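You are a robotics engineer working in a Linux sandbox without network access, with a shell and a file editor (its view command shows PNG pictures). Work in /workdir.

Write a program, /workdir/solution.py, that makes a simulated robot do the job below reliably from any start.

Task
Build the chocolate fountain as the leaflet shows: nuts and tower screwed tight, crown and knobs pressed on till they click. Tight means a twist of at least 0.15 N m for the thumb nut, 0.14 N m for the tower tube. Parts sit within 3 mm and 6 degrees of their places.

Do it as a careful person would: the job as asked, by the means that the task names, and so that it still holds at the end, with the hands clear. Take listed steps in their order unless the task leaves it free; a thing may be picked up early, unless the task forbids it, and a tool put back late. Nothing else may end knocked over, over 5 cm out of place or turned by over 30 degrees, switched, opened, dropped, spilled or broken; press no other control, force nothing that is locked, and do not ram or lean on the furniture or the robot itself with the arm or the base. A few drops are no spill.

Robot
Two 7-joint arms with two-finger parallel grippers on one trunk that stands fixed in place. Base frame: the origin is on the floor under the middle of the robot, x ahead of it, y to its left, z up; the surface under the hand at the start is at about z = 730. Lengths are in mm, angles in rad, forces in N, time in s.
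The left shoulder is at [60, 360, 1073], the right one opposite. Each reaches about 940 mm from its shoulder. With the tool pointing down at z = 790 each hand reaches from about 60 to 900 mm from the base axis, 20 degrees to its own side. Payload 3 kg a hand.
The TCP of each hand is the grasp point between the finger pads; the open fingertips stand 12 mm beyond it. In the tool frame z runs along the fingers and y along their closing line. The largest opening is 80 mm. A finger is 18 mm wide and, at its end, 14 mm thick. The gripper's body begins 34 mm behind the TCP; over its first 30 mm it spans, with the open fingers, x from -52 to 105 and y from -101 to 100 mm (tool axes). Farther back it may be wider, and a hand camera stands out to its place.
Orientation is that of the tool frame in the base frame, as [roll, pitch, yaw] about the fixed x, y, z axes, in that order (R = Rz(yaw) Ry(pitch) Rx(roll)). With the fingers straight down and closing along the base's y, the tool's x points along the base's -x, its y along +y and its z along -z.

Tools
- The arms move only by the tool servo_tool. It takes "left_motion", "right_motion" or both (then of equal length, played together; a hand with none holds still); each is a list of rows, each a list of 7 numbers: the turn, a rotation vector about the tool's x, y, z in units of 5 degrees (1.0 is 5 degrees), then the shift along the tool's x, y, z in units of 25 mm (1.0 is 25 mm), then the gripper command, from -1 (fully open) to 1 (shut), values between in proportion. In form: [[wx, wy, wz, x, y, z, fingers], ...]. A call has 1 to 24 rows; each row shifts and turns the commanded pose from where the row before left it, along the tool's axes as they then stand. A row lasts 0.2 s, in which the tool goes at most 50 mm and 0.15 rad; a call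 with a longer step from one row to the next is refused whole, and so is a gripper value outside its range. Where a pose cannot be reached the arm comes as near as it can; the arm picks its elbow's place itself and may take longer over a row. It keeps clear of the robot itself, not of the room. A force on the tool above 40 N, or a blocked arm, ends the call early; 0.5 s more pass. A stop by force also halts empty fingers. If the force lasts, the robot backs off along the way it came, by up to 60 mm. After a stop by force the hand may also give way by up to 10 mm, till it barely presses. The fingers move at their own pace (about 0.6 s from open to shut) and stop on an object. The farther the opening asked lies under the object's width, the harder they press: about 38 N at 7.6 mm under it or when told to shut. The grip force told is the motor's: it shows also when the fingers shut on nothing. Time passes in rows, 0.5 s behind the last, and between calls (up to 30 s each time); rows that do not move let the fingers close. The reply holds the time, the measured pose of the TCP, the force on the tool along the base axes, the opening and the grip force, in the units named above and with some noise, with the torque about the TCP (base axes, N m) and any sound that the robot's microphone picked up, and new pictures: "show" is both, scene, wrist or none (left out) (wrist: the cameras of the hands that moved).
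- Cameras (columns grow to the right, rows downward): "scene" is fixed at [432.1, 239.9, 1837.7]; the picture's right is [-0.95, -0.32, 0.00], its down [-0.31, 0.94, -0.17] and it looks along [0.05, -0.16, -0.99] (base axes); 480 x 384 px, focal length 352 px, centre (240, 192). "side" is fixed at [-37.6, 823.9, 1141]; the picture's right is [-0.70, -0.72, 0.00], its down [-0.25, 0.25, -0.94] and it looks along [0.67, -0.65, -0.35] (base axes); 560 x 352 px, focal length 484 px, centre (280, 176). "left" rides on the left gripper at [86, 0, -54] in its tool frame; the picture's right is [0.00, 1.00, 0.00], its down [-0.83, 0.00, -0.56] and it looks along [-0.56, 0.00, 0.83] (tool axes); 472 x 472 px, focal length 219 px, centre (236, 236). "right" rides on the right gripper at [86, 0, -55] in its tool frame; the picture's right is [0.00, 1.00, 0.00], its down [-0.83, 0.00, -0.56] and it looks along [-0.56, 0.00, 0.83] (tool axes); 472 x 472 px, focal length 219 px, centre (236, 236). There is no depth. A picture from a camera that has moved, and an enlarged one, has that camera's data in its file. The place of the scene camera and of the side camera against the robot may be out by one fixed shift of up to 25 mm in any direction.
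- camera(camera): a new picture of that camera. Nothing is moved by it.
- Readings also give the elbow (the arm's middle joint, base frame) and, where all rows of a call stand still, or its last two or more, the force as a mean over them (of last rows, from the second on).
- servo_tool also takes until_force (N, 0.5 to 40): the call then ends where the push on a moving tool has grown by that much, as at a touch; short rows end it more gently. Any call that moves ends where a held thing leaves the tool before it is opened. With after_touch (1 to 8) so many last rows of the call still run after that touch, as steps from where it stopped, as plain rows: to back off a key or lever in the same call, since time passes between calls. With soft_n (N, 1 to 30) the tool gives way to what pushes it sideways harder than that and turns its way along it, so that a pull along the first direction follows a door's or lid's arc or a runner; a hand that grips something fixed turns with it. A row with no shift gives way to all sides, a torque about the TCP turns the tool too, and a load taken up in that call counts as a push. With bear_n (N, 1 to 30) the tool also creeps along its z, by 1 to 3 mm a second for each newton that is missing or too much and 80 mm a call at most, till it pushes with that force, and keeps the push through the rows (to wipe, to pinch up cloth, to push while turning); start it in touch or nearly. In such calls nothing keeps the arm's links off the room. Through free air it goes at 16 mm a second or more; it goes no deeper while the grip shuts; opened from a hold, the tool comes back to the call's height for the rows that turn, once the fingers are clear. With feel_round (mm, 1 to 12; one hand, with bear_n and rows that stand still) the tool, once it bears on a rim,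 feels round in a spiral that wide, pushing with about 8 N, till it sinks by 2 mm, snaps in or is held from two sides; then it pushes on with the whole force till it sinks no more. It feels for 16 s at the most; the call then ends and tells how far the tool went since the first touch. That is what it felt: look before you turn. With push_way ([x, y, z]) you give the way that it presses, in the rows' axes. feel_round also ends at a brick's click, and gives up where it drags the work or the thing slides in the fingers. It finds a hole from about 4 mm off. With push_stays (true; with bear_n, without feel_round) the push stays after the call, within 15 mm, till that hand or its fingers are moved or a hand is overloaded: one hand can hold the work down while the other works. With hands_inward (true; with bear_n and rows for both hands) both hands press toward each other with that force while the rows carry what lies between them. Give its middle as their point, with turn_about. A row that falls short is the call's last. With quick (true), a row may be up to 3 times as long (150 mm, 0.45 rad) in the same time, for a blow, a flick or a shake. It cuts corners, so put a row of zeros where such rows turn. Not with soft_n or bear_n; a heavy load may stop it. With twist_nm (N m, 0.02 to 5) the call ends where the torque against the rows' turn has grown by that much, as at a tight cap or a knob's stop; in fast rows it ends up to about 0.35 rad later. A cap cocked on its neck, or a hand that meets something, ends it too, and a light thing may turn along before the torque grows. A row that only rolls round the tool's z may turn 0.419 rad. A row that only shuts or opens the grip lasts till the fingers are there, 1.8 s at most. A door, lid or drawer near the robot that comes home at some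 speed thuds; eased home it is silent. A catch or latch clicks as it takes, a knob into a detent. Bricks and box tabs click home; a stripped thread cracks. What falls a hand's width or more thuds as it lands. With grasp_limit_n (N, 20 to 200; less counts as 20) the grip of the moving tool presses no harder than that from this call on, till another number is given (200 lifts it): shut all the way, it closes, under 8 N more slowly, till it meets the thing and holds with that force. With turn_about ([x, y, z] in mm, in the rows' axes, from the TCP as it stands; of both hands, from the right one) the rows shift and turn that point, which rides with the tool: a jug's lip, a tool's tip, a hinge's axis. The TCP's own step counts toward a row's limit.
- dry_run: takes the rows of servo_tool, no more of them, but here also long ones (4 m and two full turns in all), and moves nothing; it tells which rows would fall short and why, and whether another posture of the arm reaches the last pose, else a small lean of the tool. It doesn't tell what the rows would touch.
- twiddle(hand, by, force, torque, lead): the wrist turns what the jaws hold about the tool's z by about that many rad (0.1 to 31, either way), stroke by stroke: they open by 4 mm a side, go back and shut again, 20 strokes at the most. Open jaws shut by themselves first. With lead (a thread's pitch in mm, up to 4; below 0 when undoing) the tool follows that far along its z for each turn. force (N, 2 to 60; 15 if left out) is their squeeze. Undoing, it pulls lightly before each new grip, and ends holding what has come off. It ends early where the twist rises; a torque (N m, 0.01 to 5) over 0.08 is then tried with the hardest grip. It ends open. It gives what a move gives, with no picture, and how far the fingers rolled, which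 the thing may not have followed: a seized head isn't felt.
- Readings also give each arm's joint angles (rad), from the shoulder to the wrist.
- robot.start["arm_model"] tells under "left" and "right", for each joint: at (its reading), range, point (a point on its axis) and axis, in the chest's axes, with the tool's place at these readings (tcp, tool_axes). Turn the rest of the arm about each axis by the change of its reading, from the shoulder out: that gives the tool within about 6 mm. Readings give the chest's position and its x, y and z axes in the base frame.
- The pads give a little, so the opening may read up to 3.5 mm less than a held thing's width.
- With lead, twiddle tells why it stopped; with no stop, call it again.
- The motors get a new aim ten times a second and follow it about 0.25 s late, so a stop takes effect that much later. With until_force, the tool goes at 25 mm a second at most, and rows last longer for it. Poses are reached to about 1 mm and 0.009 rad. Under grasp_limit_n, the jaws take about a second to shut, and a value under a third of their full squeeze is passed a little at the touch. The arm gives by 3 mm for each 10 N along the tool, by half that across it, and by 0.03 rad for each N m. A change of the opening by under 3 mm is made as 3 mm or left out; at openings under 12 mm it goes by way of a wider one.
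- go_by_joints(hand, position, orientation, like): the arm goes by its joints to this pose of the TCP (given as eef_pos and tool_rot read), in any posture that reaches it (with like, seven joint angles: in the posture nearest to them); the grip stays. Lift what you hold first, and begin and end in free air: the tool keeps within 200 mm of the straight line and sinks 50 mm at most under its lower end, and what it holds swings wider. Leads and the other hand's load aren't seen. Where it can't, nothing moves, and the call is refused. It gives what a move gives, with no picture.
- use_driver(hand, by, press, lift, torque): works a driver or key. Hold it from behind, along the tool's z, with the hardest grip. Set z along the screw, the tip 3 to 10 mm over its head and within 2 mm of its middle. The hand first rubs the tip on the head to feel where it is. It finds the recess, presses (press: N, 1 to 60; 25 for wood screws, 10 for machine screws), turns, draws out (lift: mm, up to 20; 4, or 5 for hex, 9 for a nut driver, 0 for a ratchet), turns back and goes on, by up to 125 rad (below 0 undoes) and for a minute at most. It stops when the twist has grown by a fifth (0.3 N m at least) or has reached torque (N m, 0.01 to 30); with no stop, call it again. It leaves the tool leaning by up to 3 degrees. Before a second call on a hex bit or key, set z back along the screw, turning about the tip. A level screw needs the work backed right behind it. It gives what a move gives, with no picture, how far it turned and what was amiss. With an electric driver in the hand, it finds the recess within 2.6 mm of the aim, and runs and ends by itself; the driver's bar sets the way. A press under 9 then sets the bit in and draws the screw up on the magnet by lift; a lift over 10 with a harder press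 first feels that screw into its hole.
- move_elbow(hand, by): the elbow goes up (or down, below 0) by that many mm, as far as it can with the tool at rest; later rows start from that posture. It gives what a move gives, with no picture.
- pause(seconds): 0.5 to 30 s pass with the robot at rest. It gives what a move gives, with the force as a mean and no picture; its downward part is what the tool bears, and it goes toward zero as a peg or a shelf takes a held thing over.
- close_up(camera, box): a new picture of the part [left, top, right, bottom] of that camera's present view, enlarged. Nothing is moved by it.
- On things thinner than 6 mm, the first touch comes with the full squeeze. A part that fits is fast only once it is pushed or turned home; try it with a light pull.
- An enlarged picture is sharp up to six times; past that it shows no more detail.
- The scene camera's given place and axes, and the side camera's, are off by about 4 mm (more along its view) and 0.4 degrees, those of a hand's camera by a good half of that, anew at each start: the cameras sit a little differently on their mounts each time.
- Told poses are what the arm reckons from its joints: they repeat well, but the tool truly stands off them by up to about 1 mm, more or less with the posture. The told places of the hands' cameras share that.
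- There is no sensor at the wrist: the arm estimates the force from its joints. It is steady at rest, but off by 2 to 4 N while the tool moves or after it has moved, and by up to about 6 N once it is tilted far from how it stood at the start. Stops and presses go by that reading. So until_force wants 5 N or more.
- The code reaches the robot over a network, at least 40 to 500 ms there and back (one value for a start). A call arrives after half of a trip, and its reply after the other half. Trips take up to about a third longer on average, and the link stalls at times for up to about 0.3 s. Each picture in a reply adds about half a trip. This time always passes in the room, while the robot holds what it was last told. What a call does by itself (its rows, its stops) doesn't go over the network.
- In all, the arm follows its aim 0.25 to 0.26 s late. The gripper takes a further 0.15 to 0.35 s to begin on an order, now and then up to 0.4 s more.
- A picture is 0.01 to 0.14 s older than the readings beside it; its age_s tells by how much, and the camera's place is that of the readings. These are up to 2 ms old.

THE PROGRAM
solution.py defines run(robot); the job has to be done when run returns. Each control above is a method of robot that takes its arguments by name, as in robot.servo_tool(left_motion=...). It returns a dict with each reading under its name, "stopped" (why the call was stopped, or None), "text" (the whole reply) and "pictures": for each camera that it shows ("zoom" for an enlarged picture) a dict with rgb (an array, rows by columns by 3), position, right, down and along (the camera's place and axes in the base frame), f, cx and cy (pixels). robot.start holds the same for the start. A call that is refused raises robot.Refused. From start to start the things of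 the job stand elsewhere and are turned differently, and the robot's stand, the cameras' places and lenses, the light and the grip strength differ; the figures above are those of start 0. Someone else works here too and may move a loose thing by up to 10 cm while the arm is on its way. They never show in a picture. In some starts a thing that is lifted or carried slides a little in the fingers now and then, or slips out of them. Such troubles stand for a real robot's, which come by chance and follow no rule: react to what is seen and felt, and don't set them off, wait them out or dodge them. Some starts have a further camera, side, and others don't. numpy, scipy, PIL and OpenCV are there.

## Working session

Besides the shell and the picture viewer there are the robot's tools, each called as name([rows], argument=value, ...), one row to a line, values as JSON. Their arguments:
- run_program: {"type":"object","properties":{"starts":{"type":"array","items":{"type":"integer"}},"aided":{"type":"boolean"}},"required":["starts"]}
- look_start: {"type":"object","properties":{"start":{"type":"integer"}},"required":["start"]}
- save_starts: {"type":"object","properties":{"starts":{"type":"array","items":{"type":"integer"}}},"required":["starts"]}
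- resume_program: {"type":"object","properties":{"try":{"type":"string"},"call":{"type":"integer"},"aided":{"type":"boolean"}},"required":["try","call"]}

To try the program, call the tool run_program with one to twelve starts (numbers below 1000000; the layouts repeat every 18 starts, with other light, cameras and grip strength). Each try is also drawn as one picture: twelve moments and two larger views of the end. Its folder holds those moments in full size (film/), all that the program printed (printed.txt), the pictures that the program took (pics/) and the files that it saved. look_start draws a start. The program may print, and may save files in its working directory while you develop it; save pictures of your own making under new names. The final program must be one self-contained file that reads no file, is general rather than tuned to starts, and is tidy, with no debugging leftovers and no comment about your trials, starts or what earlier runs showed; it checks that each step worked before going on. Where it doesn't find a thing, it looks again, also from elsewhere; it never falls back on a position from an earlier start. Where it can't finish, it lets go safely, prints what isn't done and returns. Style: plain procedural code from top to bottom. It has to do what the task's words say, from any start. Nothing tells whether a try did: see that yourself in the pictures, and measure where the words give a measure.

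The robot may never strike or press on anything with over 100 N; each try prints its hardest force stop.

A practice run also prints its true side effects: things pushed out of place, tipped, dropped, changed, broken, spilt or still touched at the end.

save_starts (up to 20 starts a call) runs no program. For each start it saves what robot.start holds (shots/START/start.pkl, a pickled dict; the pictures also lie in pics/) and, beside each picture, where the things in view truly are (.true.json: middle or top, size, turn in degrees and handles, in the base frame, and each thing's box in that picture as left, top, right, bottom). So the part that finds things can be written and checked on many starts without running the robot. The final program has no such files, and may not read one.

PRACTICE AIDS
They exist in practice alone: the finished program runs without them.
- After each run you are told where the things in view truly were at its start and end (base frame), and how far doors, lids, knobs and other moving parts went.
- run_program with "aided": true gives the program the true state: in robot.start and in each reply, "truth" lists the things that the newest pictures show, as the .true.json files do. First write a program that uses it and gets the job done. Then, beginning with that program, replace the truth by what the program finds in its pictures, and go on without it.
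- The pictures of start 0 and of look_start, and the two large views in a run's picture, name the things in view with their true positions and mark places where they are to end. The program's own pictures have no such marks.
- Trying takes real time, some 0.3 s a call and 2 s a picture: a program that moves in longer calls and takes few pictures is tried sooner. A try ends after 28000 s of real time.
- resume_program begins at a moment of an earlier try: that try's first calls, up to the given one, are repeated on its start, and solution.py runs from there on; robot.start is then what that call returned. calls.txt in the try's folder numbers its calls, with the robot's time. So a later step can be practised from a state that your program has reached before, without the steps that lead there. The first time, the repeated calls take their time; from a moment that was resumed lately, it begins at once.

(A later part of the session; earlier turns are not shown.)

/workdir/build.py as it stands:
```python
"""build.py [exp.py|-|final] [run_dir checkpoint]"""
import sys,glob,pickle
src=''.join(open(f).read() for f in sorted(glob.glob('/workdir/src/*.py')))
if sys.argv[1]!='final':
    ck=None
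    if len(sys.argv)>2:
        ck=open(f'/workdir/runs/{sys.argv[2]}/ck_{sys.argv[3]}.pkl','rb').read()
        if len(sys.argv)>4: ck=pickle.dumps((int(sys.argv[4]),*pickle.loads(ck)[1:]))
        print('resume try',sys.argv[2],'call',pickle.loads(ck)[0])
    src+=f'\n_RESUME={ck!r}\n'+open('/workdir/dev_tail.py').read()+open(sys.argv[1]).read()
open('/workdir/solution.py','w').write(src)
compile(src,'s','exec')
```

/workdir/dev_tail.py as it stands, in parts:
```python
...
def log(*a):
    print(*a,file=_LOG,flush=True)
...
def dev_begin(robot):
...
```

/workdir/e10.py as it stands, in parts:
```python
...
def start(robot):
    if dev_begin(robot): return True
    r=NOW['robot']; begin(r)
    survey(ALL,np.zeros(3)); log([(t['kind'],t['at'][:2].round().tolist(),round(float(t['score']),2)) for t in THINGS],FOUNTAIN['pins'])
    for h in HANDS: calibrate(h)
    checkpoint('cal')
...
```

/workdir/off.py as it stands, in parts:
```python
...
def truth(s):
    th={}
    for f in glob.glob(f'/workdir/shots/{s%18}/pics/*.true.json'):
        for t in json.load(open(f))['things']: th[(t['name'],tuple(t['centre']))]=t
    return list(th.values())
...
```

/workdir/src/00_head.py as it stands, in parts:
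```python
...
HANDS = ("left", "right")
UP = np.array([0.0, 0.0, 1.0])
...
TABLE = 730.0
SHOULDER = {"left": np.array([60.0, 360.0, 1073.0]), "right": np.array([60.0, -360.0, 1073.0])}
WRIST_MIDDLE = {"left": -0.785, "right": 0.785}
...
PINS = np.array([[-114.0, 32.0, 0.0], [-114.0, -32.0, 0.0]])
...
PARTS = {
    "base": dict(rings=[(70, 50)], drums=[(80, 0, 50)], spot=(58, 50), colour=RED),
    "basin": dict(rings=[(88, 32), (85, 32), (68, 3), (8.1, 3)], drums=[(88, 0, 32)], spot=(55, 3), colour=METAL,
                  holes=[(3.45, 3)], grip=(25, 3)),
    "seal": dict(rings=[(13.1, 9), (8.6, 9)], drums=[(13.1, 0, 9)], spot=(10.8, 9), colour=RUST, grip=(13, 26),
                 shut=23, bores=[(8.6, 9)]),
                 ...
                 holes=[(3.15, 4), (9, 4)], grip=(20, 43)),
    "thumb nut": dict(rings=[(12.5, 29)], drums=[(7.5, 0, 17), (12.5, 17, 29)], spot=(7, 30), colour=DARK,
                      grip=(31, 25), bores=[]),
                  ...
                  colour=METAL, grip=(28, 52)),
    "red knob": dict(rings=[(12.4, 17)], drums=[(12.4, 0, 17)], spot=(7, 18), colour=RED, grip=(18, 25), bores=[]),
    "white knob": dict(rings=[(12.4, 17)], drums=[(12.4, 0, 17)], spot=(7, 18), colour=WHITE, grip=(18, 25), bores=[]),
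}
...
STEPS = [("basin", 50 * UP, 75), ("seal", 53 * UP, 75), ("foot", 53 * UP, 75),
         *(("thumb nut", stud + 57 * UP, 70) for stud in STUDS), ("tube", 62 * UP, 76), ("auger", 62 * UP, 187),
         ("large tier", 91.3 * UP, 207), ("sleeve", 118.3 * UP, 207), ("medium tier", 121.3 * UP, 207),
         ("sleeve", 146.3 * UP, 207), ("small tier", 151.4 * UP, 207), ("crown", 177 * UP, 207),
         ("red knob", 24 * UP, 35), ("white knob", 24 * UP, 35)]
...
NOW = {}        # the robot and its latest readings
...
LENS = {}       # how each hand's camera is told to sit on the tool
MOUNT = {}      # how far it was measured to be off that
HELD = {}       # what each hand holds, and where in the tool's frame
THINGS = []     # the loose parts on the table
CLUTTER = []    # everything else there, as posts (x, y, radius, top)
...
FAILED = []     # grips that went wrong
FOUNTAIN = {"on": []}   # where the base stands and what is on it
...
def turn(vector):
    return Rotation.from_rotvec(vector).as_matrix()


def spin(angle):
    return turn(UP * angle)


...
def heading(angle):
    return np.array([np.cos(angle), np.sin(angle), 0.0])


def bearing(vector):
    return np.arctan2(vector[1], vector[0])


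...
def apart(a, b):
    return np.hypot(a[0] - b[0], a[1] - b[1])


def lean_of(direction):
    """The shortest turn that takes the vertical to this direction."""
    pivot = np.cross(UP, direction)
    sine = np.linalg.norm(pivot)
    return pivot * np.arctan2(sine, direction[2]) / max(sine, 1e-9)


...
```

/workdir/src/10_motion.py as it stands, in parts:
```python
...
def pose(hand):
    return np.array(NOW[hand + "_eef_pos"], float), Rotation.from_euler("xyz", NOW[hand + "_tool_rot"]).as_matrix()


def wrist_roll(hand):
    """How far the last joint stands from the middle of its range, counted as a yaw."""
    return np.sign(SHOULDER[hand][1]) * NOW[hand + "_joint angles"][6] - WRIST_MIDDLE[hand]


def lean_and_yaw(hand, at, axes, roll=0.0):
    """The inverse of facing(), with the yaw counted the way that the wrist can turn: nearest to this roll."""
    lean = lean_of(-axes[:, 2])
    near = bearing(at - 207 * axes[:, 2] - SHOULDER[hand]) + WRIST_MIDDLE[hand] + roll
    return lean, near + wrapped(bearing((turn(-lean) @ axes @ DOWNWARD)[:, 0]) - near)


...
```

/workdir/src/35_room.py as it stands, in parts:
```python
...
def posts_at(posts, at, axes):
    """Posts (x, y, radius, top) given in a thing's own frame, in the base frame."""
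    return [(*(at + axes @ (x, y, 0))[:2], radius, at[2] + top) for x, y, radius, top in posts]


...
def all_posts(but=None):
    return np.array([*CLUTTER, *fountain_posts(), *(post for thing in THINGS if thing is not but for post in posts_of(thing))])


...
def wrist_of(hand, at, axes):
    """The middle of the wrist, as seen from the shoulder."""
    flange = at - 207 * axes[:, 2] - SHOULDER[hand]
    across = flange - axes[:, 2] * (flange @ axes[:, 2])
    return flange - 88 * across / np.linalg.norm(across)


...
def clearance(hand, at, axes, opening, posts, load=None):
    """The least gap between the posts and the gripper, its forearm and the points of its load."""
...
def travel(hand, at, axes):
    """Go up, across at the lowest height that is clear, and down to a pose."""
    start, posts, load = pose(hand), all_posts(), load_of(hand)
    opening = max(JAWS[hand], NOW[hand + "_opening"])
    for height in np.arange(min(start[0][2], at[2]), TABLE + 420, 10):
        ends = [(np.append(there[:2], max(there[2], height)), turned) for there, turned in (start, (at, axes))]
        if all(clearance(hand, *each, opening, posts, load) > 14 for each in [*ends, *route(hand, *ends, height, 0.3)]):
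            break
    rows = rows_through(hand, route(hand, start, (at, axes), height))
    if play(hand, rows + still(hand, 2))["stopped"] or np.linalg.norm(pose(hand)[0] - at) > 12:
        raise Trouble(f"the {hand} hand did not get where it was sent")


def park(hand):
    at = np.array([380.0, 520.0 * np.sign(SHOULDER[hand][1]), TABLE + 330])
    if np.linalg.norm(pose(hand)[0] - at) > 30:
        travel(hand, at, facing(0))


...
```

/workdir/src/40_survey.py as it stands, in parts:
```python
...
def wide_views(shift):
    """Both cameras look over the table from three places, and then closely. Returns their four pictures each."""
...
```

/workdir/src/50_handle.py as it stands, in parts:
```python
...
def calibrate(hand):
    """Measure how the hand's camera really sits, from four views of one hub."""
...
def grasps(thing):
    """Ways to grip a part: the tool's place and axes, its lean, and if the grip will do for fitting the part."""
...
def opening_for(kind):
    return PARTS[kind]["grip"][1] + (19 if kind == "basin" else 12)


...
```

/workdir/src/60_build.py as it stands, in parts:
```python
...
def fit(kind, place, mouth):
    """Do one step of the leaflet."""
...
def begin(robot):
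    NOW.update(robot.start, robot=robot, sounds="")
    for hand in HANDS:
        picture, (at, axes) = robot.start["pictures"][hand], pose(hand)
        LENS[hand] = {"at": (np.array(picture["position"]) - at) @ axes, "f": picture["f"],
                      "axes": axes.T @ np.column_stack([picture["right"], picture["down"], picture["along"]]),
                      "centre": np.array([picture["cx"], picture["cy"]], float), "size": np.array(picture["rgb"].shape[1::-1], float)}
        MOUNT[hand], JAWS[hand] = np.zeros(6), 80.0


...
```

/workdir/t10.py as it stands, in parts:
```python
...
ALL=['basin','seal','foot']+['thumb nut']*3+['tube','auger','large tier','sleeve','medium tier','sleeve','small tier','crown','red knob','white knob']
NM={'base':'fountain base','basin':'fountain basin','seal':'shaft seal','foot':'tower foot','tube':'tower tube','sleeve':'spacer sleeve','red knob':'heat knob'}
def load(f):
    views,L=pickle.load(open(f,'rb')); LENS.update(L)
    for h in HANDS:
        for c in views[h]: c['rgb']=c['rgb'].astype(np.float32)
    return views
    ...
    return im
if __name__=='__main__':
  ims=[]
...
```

```bash
cd /workdir; cat off.py; ls runs/027_start0/c*.pkl | tr '\n' ' ' | sed 's#runs/027_start0/##g'; python3 - <<'EOF'
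exec(open('/workdir/off.py').read())
import glob
fs=sorted(glob.glob('/workdir/runs/027_start0/c2*.pkl'))
ims=[]
for f in fs:
    c=pickle.load(open(f,'rb')); im=cv2.imdecode(c['rgb'],1)[...,::-1]; print(f[-8:],im.shape)
    if im.shape[0]>600: ims.append(cv2.resize(im,(600,600),interpolation=cv2.INTER_AREA))
ims.append(cv2.resize(cv2.imread('/workdir/runs/027_start0/o215_075_find.jpg'),(600,600)))
cv2.imwrite('/workdir/v/a.png',np.hstack(ims))
EOF
```

```text
import glob,json,pickle,time
exec(''.join(open(f).read() for f in sorted(glob.glob('/workdir/src/*.py'))))
np.set_printoptions(precision=2,suppress=True,linewidth=170)
from PIL import Image
def ldjson(n,mount,opening=80):
    p=json.load(open(n+'.json')); p['rgb']=np.array(Image.open(n+'.png').convert('RGB'))
    return p
def ldcam(f):
    c=pickle.load(open(f,'rb')); c['rgb']=cv2.imdecode(c['rgb'],1).astype(np.float32); return c
def draw(c,P,size=472):
    im=np.ascontiguousarray(c['rgb'][...,::-1].astype(np.uint8))
    for q in project(c,P)-0.5:
        if abs(q).max()<3000: cv2.circle(im,(int(q[0]*8),int(q[1]*8)),8,(0,255,0),-1,cv2.LINE_AA,3)
    return cv2.resize(im,(size,size),interpolation=cv2.INTER_AREA)
def sheet(L,cols,out='/workdir/v/a.png'):
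    L=list(L)
    while len(L)%cols: L.append(L[0]*0)
    cv2.imwrite(out,np.vstack([np.hstack(L[i:i+cols]) for i in range(0,len(L),cols)]))
def truth(s):
    th={}
    for f in glob.glob(f'/workdir/shots/{s%18}/pics/*.true.json'):
        for t in json.load(open(f))['things']: th[(t['name'],tuple(t['centre']))]=t
    return list(th.values())
def scan(c,at,A,z,r0,r1):
    L=np.sqrt(c['rgb'].mean(2)+10); rs=np.arange(r0,r1,.05); an=np.linspace(0,6.28,180)
    P=at+np.stack([rs[:,None]*np.cos(an),rs[:,None]*np.sin(an),z+0*rs[:,None]*an],-1)@A.T
    g=abs(np.gradient(sample(L,project(c,P)),axis=0)); g=np.minimum(g,np.percentile(g,90)).mean(1)
    return [(round(float(rs[i]),2),round(float(g[i]/g.max()),2)) for i in range(3,len(g)-3) if g[i]==g[i-3:i+4].max() and g[i]>.5*g.max()]
c001.pkl c002.pkl c003.pkl c008.pkl c012.pkl c016.pkl c018.pkl c020.pkl c022.pkl c025.pkl c027.pkl c029.pkl c031.pkl c034.pkl c035.pkl c036.pkl c041.pkl c045.pkl c050.pkl c051.pkl c058.pkl c059.pkl c061.pkl c067.pkl c070.pkl c071.pkl c079.pkl c080.pkl c082.pkl c089.pkl c092.pkl c093.pkl c100.pkl c101.pkl c103.pkl c108.pkl c111.pkl c112.pkl c119.pkl c120.pkl c122.pkl c129.pkl c132.pkl c133.pkl c140.pkl c141.pkl c143.pkl c147.pkl c150.pkl c151.pkl c158.pkl c159.pkl c161.pkl c166.pkl c171.pkl c172.pkl c179.pkl c181.pkl c189.pkl c190.pkl c192.pkl c197.pkl c199.pkl c200.pkl c201.pkl c206.pkl c210.pkl c215.pkl ck_01.pkl ck_02.pkl ck_03.pkl ck_04.pkl ck_05.pkl ck_06.pkl ck_07.pkl c200.pkl (472, 472, 3)
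c201.pkl (472, 472, 3)
c206.pkl (944, 944, 3)
c210.pkl (944, 944, 3)
c215.pkl (472, 472, 3)
```

View /workdir/v/a.png

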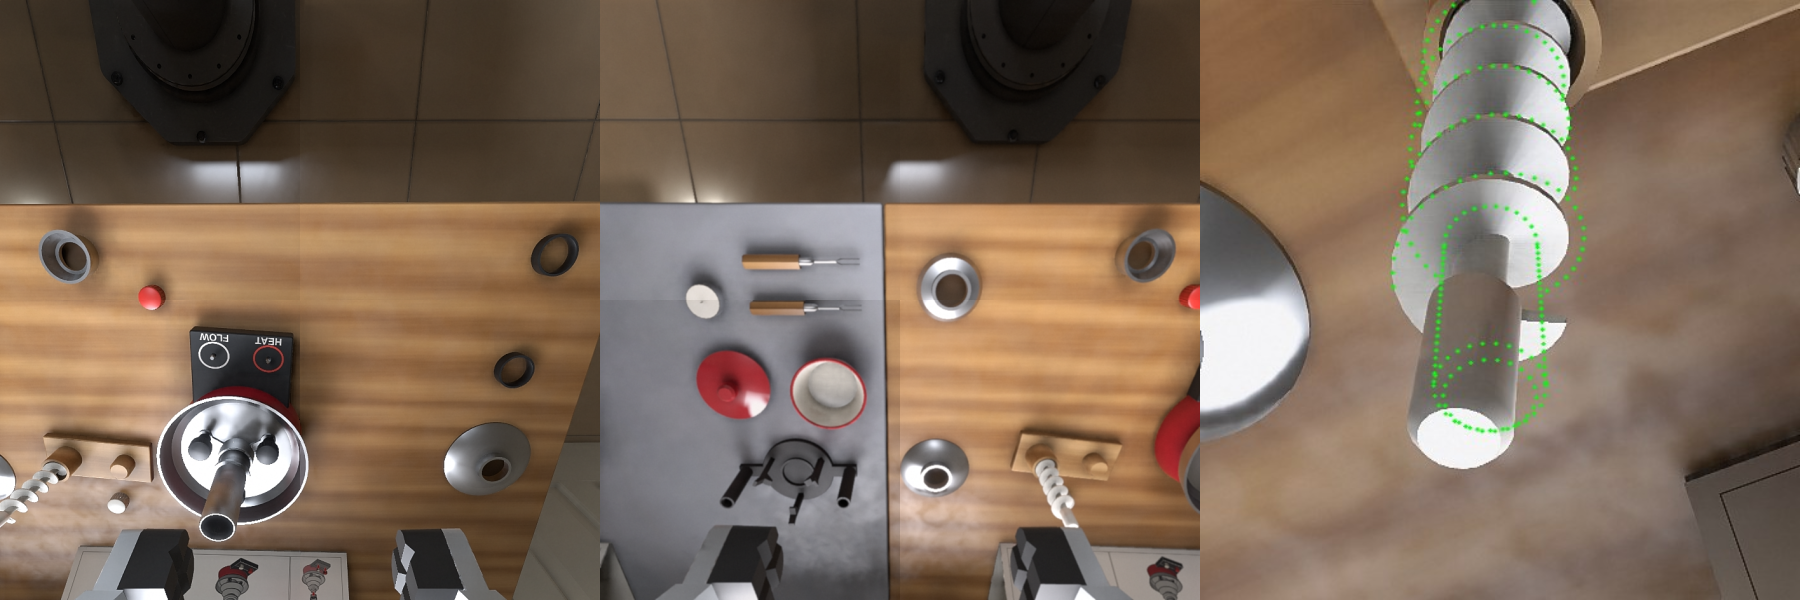

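```bash
cd /workdir; cat > mock.py <<'EOF'
"""mock.py layouts... : planner only, perfect vision"""
exec(open('/workdir/off.py').read())
import sys
NM={'fountain basin':'basin','shaft seal':'seal','tower foot':'foot','tower tube':'tube','spacer sleeve':'sleeve','heat knob':'red knob'}
WHITE_AT={0:(780,-40)}
try: WHITE_AT.update(json.load(open('/workdir/white.json')))
except Exception: pass
WHITE_AT={int(k):v for k,v in WHITE_AT.items()}
EV=[]
class Mock:
    class Refused(Exception): pass
    def __init__(s,n):
        s.start=pickle.load(open(f'/workdir/shots/{n}/start.pkl','rb')); s.st={k:v for k,v in s.start.items() if k!='pictures'}; s.t=0
        s.roll={h:np.sign(SHOULDER[h][1])*s.st[h+'_joint angles'][6]-WRIST_MIDDLE[h] for h in HANDS}
    def rep(s,**k): return dict(s.st,stopped=None,text='heard: snap',pictures={},**k)
    def servo_tool(s,**k):
        for h in HANDS:
            if h+'_motion' not in k: continue
            at=np.array(s.st[h+'_eef_pos'],float); A=Rotation.from_euler('xyz',s.st[h+'_tool_rot']).as_matrix()
            for r in k[h+'_motion']:
                at=at+A@np.array(r[3:6])*25; A=A@turn(np.radians(np.array(r[:3])*5)); s.t+=.2
                s.roll[h]=lean_and_yaw(h,at,A,s.roll[h])[1]-bearing(at-207*A[:,2]-SHOULDER[h])-WRIST_MIDDLE[h]
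                w=np.linalg.norm(wrist_of(h,at,A))
                if w>716 or w<200 or abs(s.roll[h])>2.89: EV.append(f'OUT({h[0]} w{w:.0f} r{s.roll[h]:.2f} {CUR[0]})')
            s.st[h+'_eef_pos']=at; s.st[h+'_tool_rot']=Rotation.from_matrix(A).as_euler('xyz'); s.st[h+'_opening']=(1-r[6])*40
            if s.st[h+'_opening']<24: s.st[h+'_opening']=PARTS[CUR[0]]['grip'][1]-1.2
            j=list(s.st[h+'_joint angles']); j[6]=np.sign(SHOULDER[h][1])*(s.roll[h]+WRIST_MIDDLE[h]); s.st[h+'_joint angles']=j
        return s.rep()
    def dry_run(s,**k): return dict(text='ok')
    def twiddle(s,**k): return dict(s.rep(),stopped='twist')
CUR=['basin']
def look(*a,**k): return {'at':np.zeros(3)}
def locate(c,sh,at,axes,*a,**k): return at,axes,1.0
def find_part(c,kind,at,axes,*a): return at,axes,1.0
def solve_mount(h,*a): MOUNT[h]=np.full(6,1e-6); return 0
def check_grip(h): pass
def check_hold(h): pass
def load_layout(n,jit=0):
    THINGS.clear(); CLUTTER.clear(); FAILED.clear(); HELD.clear(); FOUNTAIN.clear(); FOUNTAIN['on']=[]
    rng=np.random.default_rng(jit)
    for t in truth(n):
        c=np.array(t['centre'],float); y=np.radians(t['yaw']); k=NM.get(t['name'],t['name'])
        if jit: c[:2]+=rng.normal(0,3,2)
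        if k=='fountain base':
            A=spin(y+np.pi/2); FOUNTAIN.update(at=np.append((c+31*A[:,0])[:2],TABLE),axes=A,pins={'red knob':PINS[0],'white knob':PINS[1]})
        elif k=='tube':
            A=turn(lean_of(heading(y+TUBEYAW)*np.cos(.05)-UP*np.sin(.05))); THINGS.append(dict(kind=k,at=c-62*A[:,2],axes=A))
        elif k=='auger':
            at=np.append(c[:2],TABLE+12); THINGS.append(dict(kind=k,at=at,axes=np.eye(3)))
            posts=[(x,yy,11,0) for x in np.linspace(-20,98,8) for yy in (-20,0,20)]+[(76,0,13,22),(0,0,18.5,33)]
            CLUTTER.extend(posts_at(posts,at,spin(y+np.pi)))
        elif k in PARTS:
            if k=='foot': c=c-11*heading(y+np.pi/2)
            THINGS.append(dict(kind=k,at=np.append(c[:2],TABLE),axes=np.eye(3)))
    if n in WHITE_AT: THINGS.append(dict(kind='white knob',at=np.append(WHITE_AT[n],TABLE),axes=np.eye(3)))
TUBEYAW=-np.pi/2
_sd=set_down
def set_down(h): EV.append('move '+HELD[h]['kind']); return _sd(h)
_pu=pick_up
def pick_up(h,thing,at,axes):
    l=np.linalg.norm(lean_of(-axes[:,2])); r=clearance(h,at,axes,opening_for(thing['kind']),all_posts(thing))
    if (l>.05 and thing['kind']!='basin') or r<6: EV.append(f"{thing['kind']}:{h[0]} l{l:.2f} r{r:.0f}")
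    return _pu(h,thing,at,axes)
def go(n,jit=0):
    EV.clear(); r=Mock(n); begin(r); load_layout(n,jit); t=time.time()
    for h in HANDS: park(h)
    for h in HANDS:
        try: calibrate(h)
        except Trouble as e: EV.append('!!'+str(e))
    for kind,place,mouth in STEPS:
        CUR[0]=kind
        if not any(t['kind']==kind for t in THINGS): continue
        try: fit(kind,place,mouth)
        except Trouble as e:
            EV.append('!!'+str(e)); HELD.clear(); FOUNTAIN['on'].append((kind,place+FOUNTAIN['pins'].get(kind,0)))
            if kind not in('sleeve','thumb nut'): THINGS[:]=[t for t in THINGS if t['kind']!=kind]
    ev=[e for i,e in enumerate(EV) if not(e.startswith('OUT') and i and EV[i-1].startswith('OUT'))]
    print(n,f'{time.time()-t:.0f}s',' | '.join(ev),flush=True)
if __name__=='__main__':
    for a in sys.argv[1:]: go(*map(int,a.split('.')))
EOF
python3 - <<'EOF'
import re,ast,json
W={}
for n in range(4):
    l=[l for l in open(f'/workdir/runs/027_start{n}/log.txt') if l.startswith('SURVEY')][0]
    L=ast.literal_eval(l[7:l.index('MISSING')]); W[n]=[p for k,p,s in L if k=='white knob'][0]; print(n,[x for x in L if x[0] in('tube','foot')])
json.dump(W,open('/workdir/white.json','w'))
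EOF
export OMP_NUM_THREADS=1; (python3 mock.py 0 1 2 3 4 5 6 7 8 > m1.txt 2>&1 &  python3 mock.py 9 10 11 12 13 14 15 16 17 > m2.txt 2>&1; wait); cat m1.txt m2.txt
```

```text
0 [('foot', [742.0, 316.0], 0.82), ('tube', [510.0, -84.0], 0.95)]
1 [('foot', [820.0, 79.0], 0.8), ('tube', [699.0, -505.0], 0.86)]
2 [('foot', [701.0, 237.0], 0.84), ('tube', [848.0, -110.0], 0.59)]
3 [('foot', [646.0, 183.0], 0.78), ('tube', [403.0, -61.0], 0.75)]
0 9s medium tier:r l0.30 r23
1 5s !!the left camera has nothing to be measured on | foot:l l0.30 r3 | OUT(r w719 r-1.04 auger) | medium tier:r l0.30 r14 | !!no hand can get at the red knob
2 7s !!no hand can get at the tube
3 7s seal:r l0.00 r3 | thumb nut:r l0.00 r5 | tube:l l0.35 r6 | move tube | sleeve:l l0.30 r40
4 9s move tube | sleeve:l l0.30 r40
5 8s !!no hand can get at the tube
6 11s 
7 9s red knob:r l0.30 r40
8 7s move tube
9 8s thumb nut:l l0.30 r15 | move thumb nut | tube:l l0.05 r3 | OUT(r w721 r-0.02 auger)
10 10s move tube
11 9s !!there is no room to take a close look | !!no hand can get at the tube | OUT(r w717 r-0.10 auger)
12 7s tube:r l0.05 r4 | move tube
13 7s move tube
14 8s seal:r l0.30 r17
15 9s tube:r l0.73 r6 | move tube
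16 7s seal:r l0.30 r7 | tube:l l0.05 r4 | move tube | OUT(r w730 r-0.91 auger) | !!no hand can get at the medium tier
17 6s tube:r l0.05 r5 | move tube | auger:r l0.30 r40 | OUT(r w724 r-0.08 auger) | medium tier:r l0.30 r28
```

```bash
cd /workdir; cat > t20.py <<'EOF'
exec(open('/workdir/mock.py').read().split("if __name__")[0])
def ldck(f):
    n,st,now=pickle.load(open(f,'rb'))
    for k,v in st.items():
        if k in globals():
            g=globals()[k]; g.clear(); g.extend(v) if isinstance(g,list) else g.update(v)
    NOW.update(now)
def why(thing):
    posts=all_posts(thing); out=[]
    for hand in HANDS:
        for at,axes,lean,fits in grasps(thing):
            w=max(np.linalg.norm(wrist_of(hand,at+k*UP,axes)) for k in (0,45))
            if w<725 and abs(lean_and_yaw(hand, at, axes)[1] - bearing(at - 207 * axes[:, 2] - SHOULDER[hand]) - WRIST_MIDDLE[hand])<2.6:
                out.append((round(clearance(hand,at,axes,opening_for(thing['kind']),posts),1),hand,round(w),lean,round(np.degrees(lean_and_yaw(hand,at,axes)[1]))))
    print(thing['kind'],thing['at'],sorted(out,reverse=True)[:6])
if __name__=='__main__':
    begin(Mock(3)); ldck('runs/027_start3/ck_01.pkl'); t=[t for t in THINGS if t['kind']=='seal'][0]; why(t)
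    print(np.array([c for c in CLUTTER if apart(c,t['at'])<130]))
    for n,k in ((1,'red knob'),(16,'medium tier')):
        begin(Mock(n)); load_layout(n); t=[t for t in THINGS if t['kind']==k][0]; print(FOUNTAIN['at']); why(t)
        i=[s[0] for s in STEPS].index(k); FOUNTAIN['on']=[(s[0],s[1]) for s in STEPS[:i]]; THINGS[:]=[t for t in THINGS if t['kind'] in [s[0] for s in STEPS[i:]]]; why(t)
EOF
python3 t20.py 2>&1 | sed 's/np.float64//g'
```

```text
seal [696.22  25.16 730.  ] [((1.1), 'right', 710, 0.3, -15), ((1.1), 'left', 702, 0.3, -15), ((0.4), 'left', 688, 0.3, 15), ((0.1), 'right', 667, 0.0, 30), ((0.1), 'left', 643, 0.0, 30), ((0.0), 'right', 667, 0.0, -15)]
[[738.   -90.     4.   756.05]
 [738.   -78.     4.   756.05]
 [738.   -66.     4.   756.07]
 [738.   -54.     4.   756.07]
 [738.   -30.     4.   756.07]
 [738.   -18.     4.   756.07]
 [738.     6.     4.   756.07]
 [738.    18.     4.   756.05]
 [738.    30.     4.   756.07]
 [738.    42.     4.   756.07]
 [738.    54.     4.   756.07]
 [750.   -90.     4.   767.01]
 [750.   -78.     4.   767.01]
 [750.   -66.     4.   767.01]
 [750.   -54.     4.   756.07]
 [750.   -42.     4.   756.07]
 [750.   -30.     4.   767.04]
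 [750.   -18.     4.   756.07]
 [750.    -6.     4.   756.07]
 [750.     6.     4.   767.01]
 [750.    18.     4.   767.01]
 [750.    30.     4.   767.01]
 [750.    42.     4.   767.01]
 [750.    54.     4.   756.07]
 [750.    66.     4.   756.07]
 [750.    78.     4.   761.55]
 [750.    90.     4.   756.07]
 [750.   102.     4.   767.01]
 [750.   114.     4.   767.04]
 [750.   126.     4.   761.54]
 [750.   138.     4.   756.07]
 [762.   -78.     4.   787.48]
 [762.   -66.     4.   777.51]
 [762.   -54.     4.   791.86]
 [762.   -42.     4.   792.16]
 [762.   -30.     4.   787.48]
 [762.   -18.     4.   777.51]
 [762.    -6.     4.   756.07]
 [762.     6.     4.   777.47]
 [762.    18.     4.   777.47]
 [762.    30.     4.   777.47]
 [762.    42.     4.   777.47]
 [762.    54.     4.   767.04]
 [762.    66.     4.   777.47]
 [762.    78.     4.   777.47]
 [762.    90.     4.   767.04]
 [762.   102.     4.   774.89]
 [762.   126.     4.   777.26]
 [774.   -78.     4.   806.21]
 [774.   -66.     4.   806.27]
 [774.   -54.     4.   806.27]
 [774.   -42.     4.   806.27]
 [774.   -30.     4.   806.21]
 [774.   -18.     4.   806.27]
 [774.    -6.     4.   815.06]
 [774.     6.     4.   823.42]
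 [774.    18.     4.   797.05]
 [774.    30.     4.   797.05]
 [774.    42.     4.   797.05]
 [774.    54.     4.   797.05]
 [774.    66.     4.   797.05]
 [774.    78.     4.   787.52]
 [774.    90.     4.   787.52]
 [774.   102.     4.   769.66]
 [774.   126.     4.   787.48]
 [786.   -66.     4.   823.5 ]
 [786.   -54.     4.   815.06]
 [786.   -42.     4.   823.48]
 [786.   -30.     4.   823.42]
 [786.   -18.     4.   823.5 ]
 [786.    -6.     4.   823.5 ]
 [786.     6.     4.   823.5 ]
 [786.    18.     4.   823.5 ]
 [786.    30.     4.   815.06]
 [786.    42.     4.   815.06]
 [786.    54.     4.   823.42]
 [786.    66.     4.   815.06]
 [786.    78.     4.   823.5 ]
 [786.    90.     4.   823.5 ]
 [786.   102.     4.   823.5 ]
 [786.   114.     4.   823.5 ]
 [798.   -54.     4.   846.76]
 [798.   -42.     4.   839.38]
 [798.   -30.     4.   839.38]
 [798.   -18.     4.   839.38]
 [798.    -6.     4.   846.76]
 [798.     6.     4.   839.38]
 [798.    18.     4.   839.38]
 [798.    30.     4.   839.38]
 [798.    42.     4.   831.59]
 [798.    54.     4.   839.38]
 [798.    66.     4.   839.29]
 [798.    78.     4.   839.29]
 [798.    90.     4.   839.29]
 [798.   102.     4.   839.38]
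 [810.   -30.     4.   874.04]
 [810.   -18.     4.   860.89]
 [810.    -6.     4.   867.57]
 [810.     6.     4.   860.97]
 [810.    18.     4.   860.89]
 [810.    30.     4.   854.06]
 [810.    42.     4.   854.06]
 [810.    54.     4.   861.  ]
 [810.    66.     4.   846.86]
 [810.    78.     4.   854.06]
 [822.    -6.     4.   880.29]
 [822.     6.     4.   886.23]
 [822.    18.     4.   892.03]
 [822.    30.     4.   886.23]
 [822.    42.     4.   880.35]
 [822.    54.     4.   880.23]]
[719.7  -64.69 730.  ]
red knob [ 842. -116.  730.] [((2.5), 'right', 722, 0.55, -90), ((2.5), 'right', 722, -0.55, 90), ((-0.3), 'right', 718, 0.3, 135), ((-0.3), 'right', 707, 0.3, 150), ((-0.3), 'right', 698, 0.3, 165), ((-0.3), 'right', 693, 0.3, 180)]
red knob [ 842. -116.  730.] [((-1.8), 'right', 722, 0.78, -90), ((-5.9), 'right', 722, 0.55, -90), ((-5.9), 'right', 722, -0.55, 90), ((-9.6), 'right', 722, -0.78, 90), ((-15.8), 'right', 691, 0.3, 195), ((-15.8), 'right', 691, -0.3, 15)]
[712.83  -1.76 730.  ]
medium tier [ 943. -349.  730.] [((36.4), 'right', 723, 0.55, 180), ((24.6), 'right', 723, -0.55, 0), ((18.3), 'right', 714, 0.78, 165), ((14.6), 'right', 712, 0.78, 180), ((1.3), 'right', 720, 0.78, 150), ((-0.6), 'right', 720, -0.78, -30)]
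medium tier [ 943. -349.  730.] [((40.0), 'right', 723, 0.55, 180), ((26.7), 'right', 720, 0.78, 150), ((24.6), 'right', 723, -0.55, 0), ((24.2), 'right', 714, 0.78, 165), ((14.6), 'right', 712, 0.78, 180), ((-0.6), 'right', 720, -0.78, -30)]
```

```bash
cd /workdir; cat > e12.py <<'EOF'
def run(robot):
    dev_begin(robot); begin(NOW['robot'])
    for k,shift in enumerate([(0,0,0),(60,50,0),(-30,-60,-30)]):
        v=wide_views(np.array(shift,float))
        _pk.dump(({h:[dict(c,rgb=cv2.imencode('.png',c['rgb'].astype(np.uint8))[1]) for c in v[h]] for h in v},LENS),open(f'survey{k}.pkl','wb'))
EOF
python3 build.py e12.py
```

```text
(no output)
```

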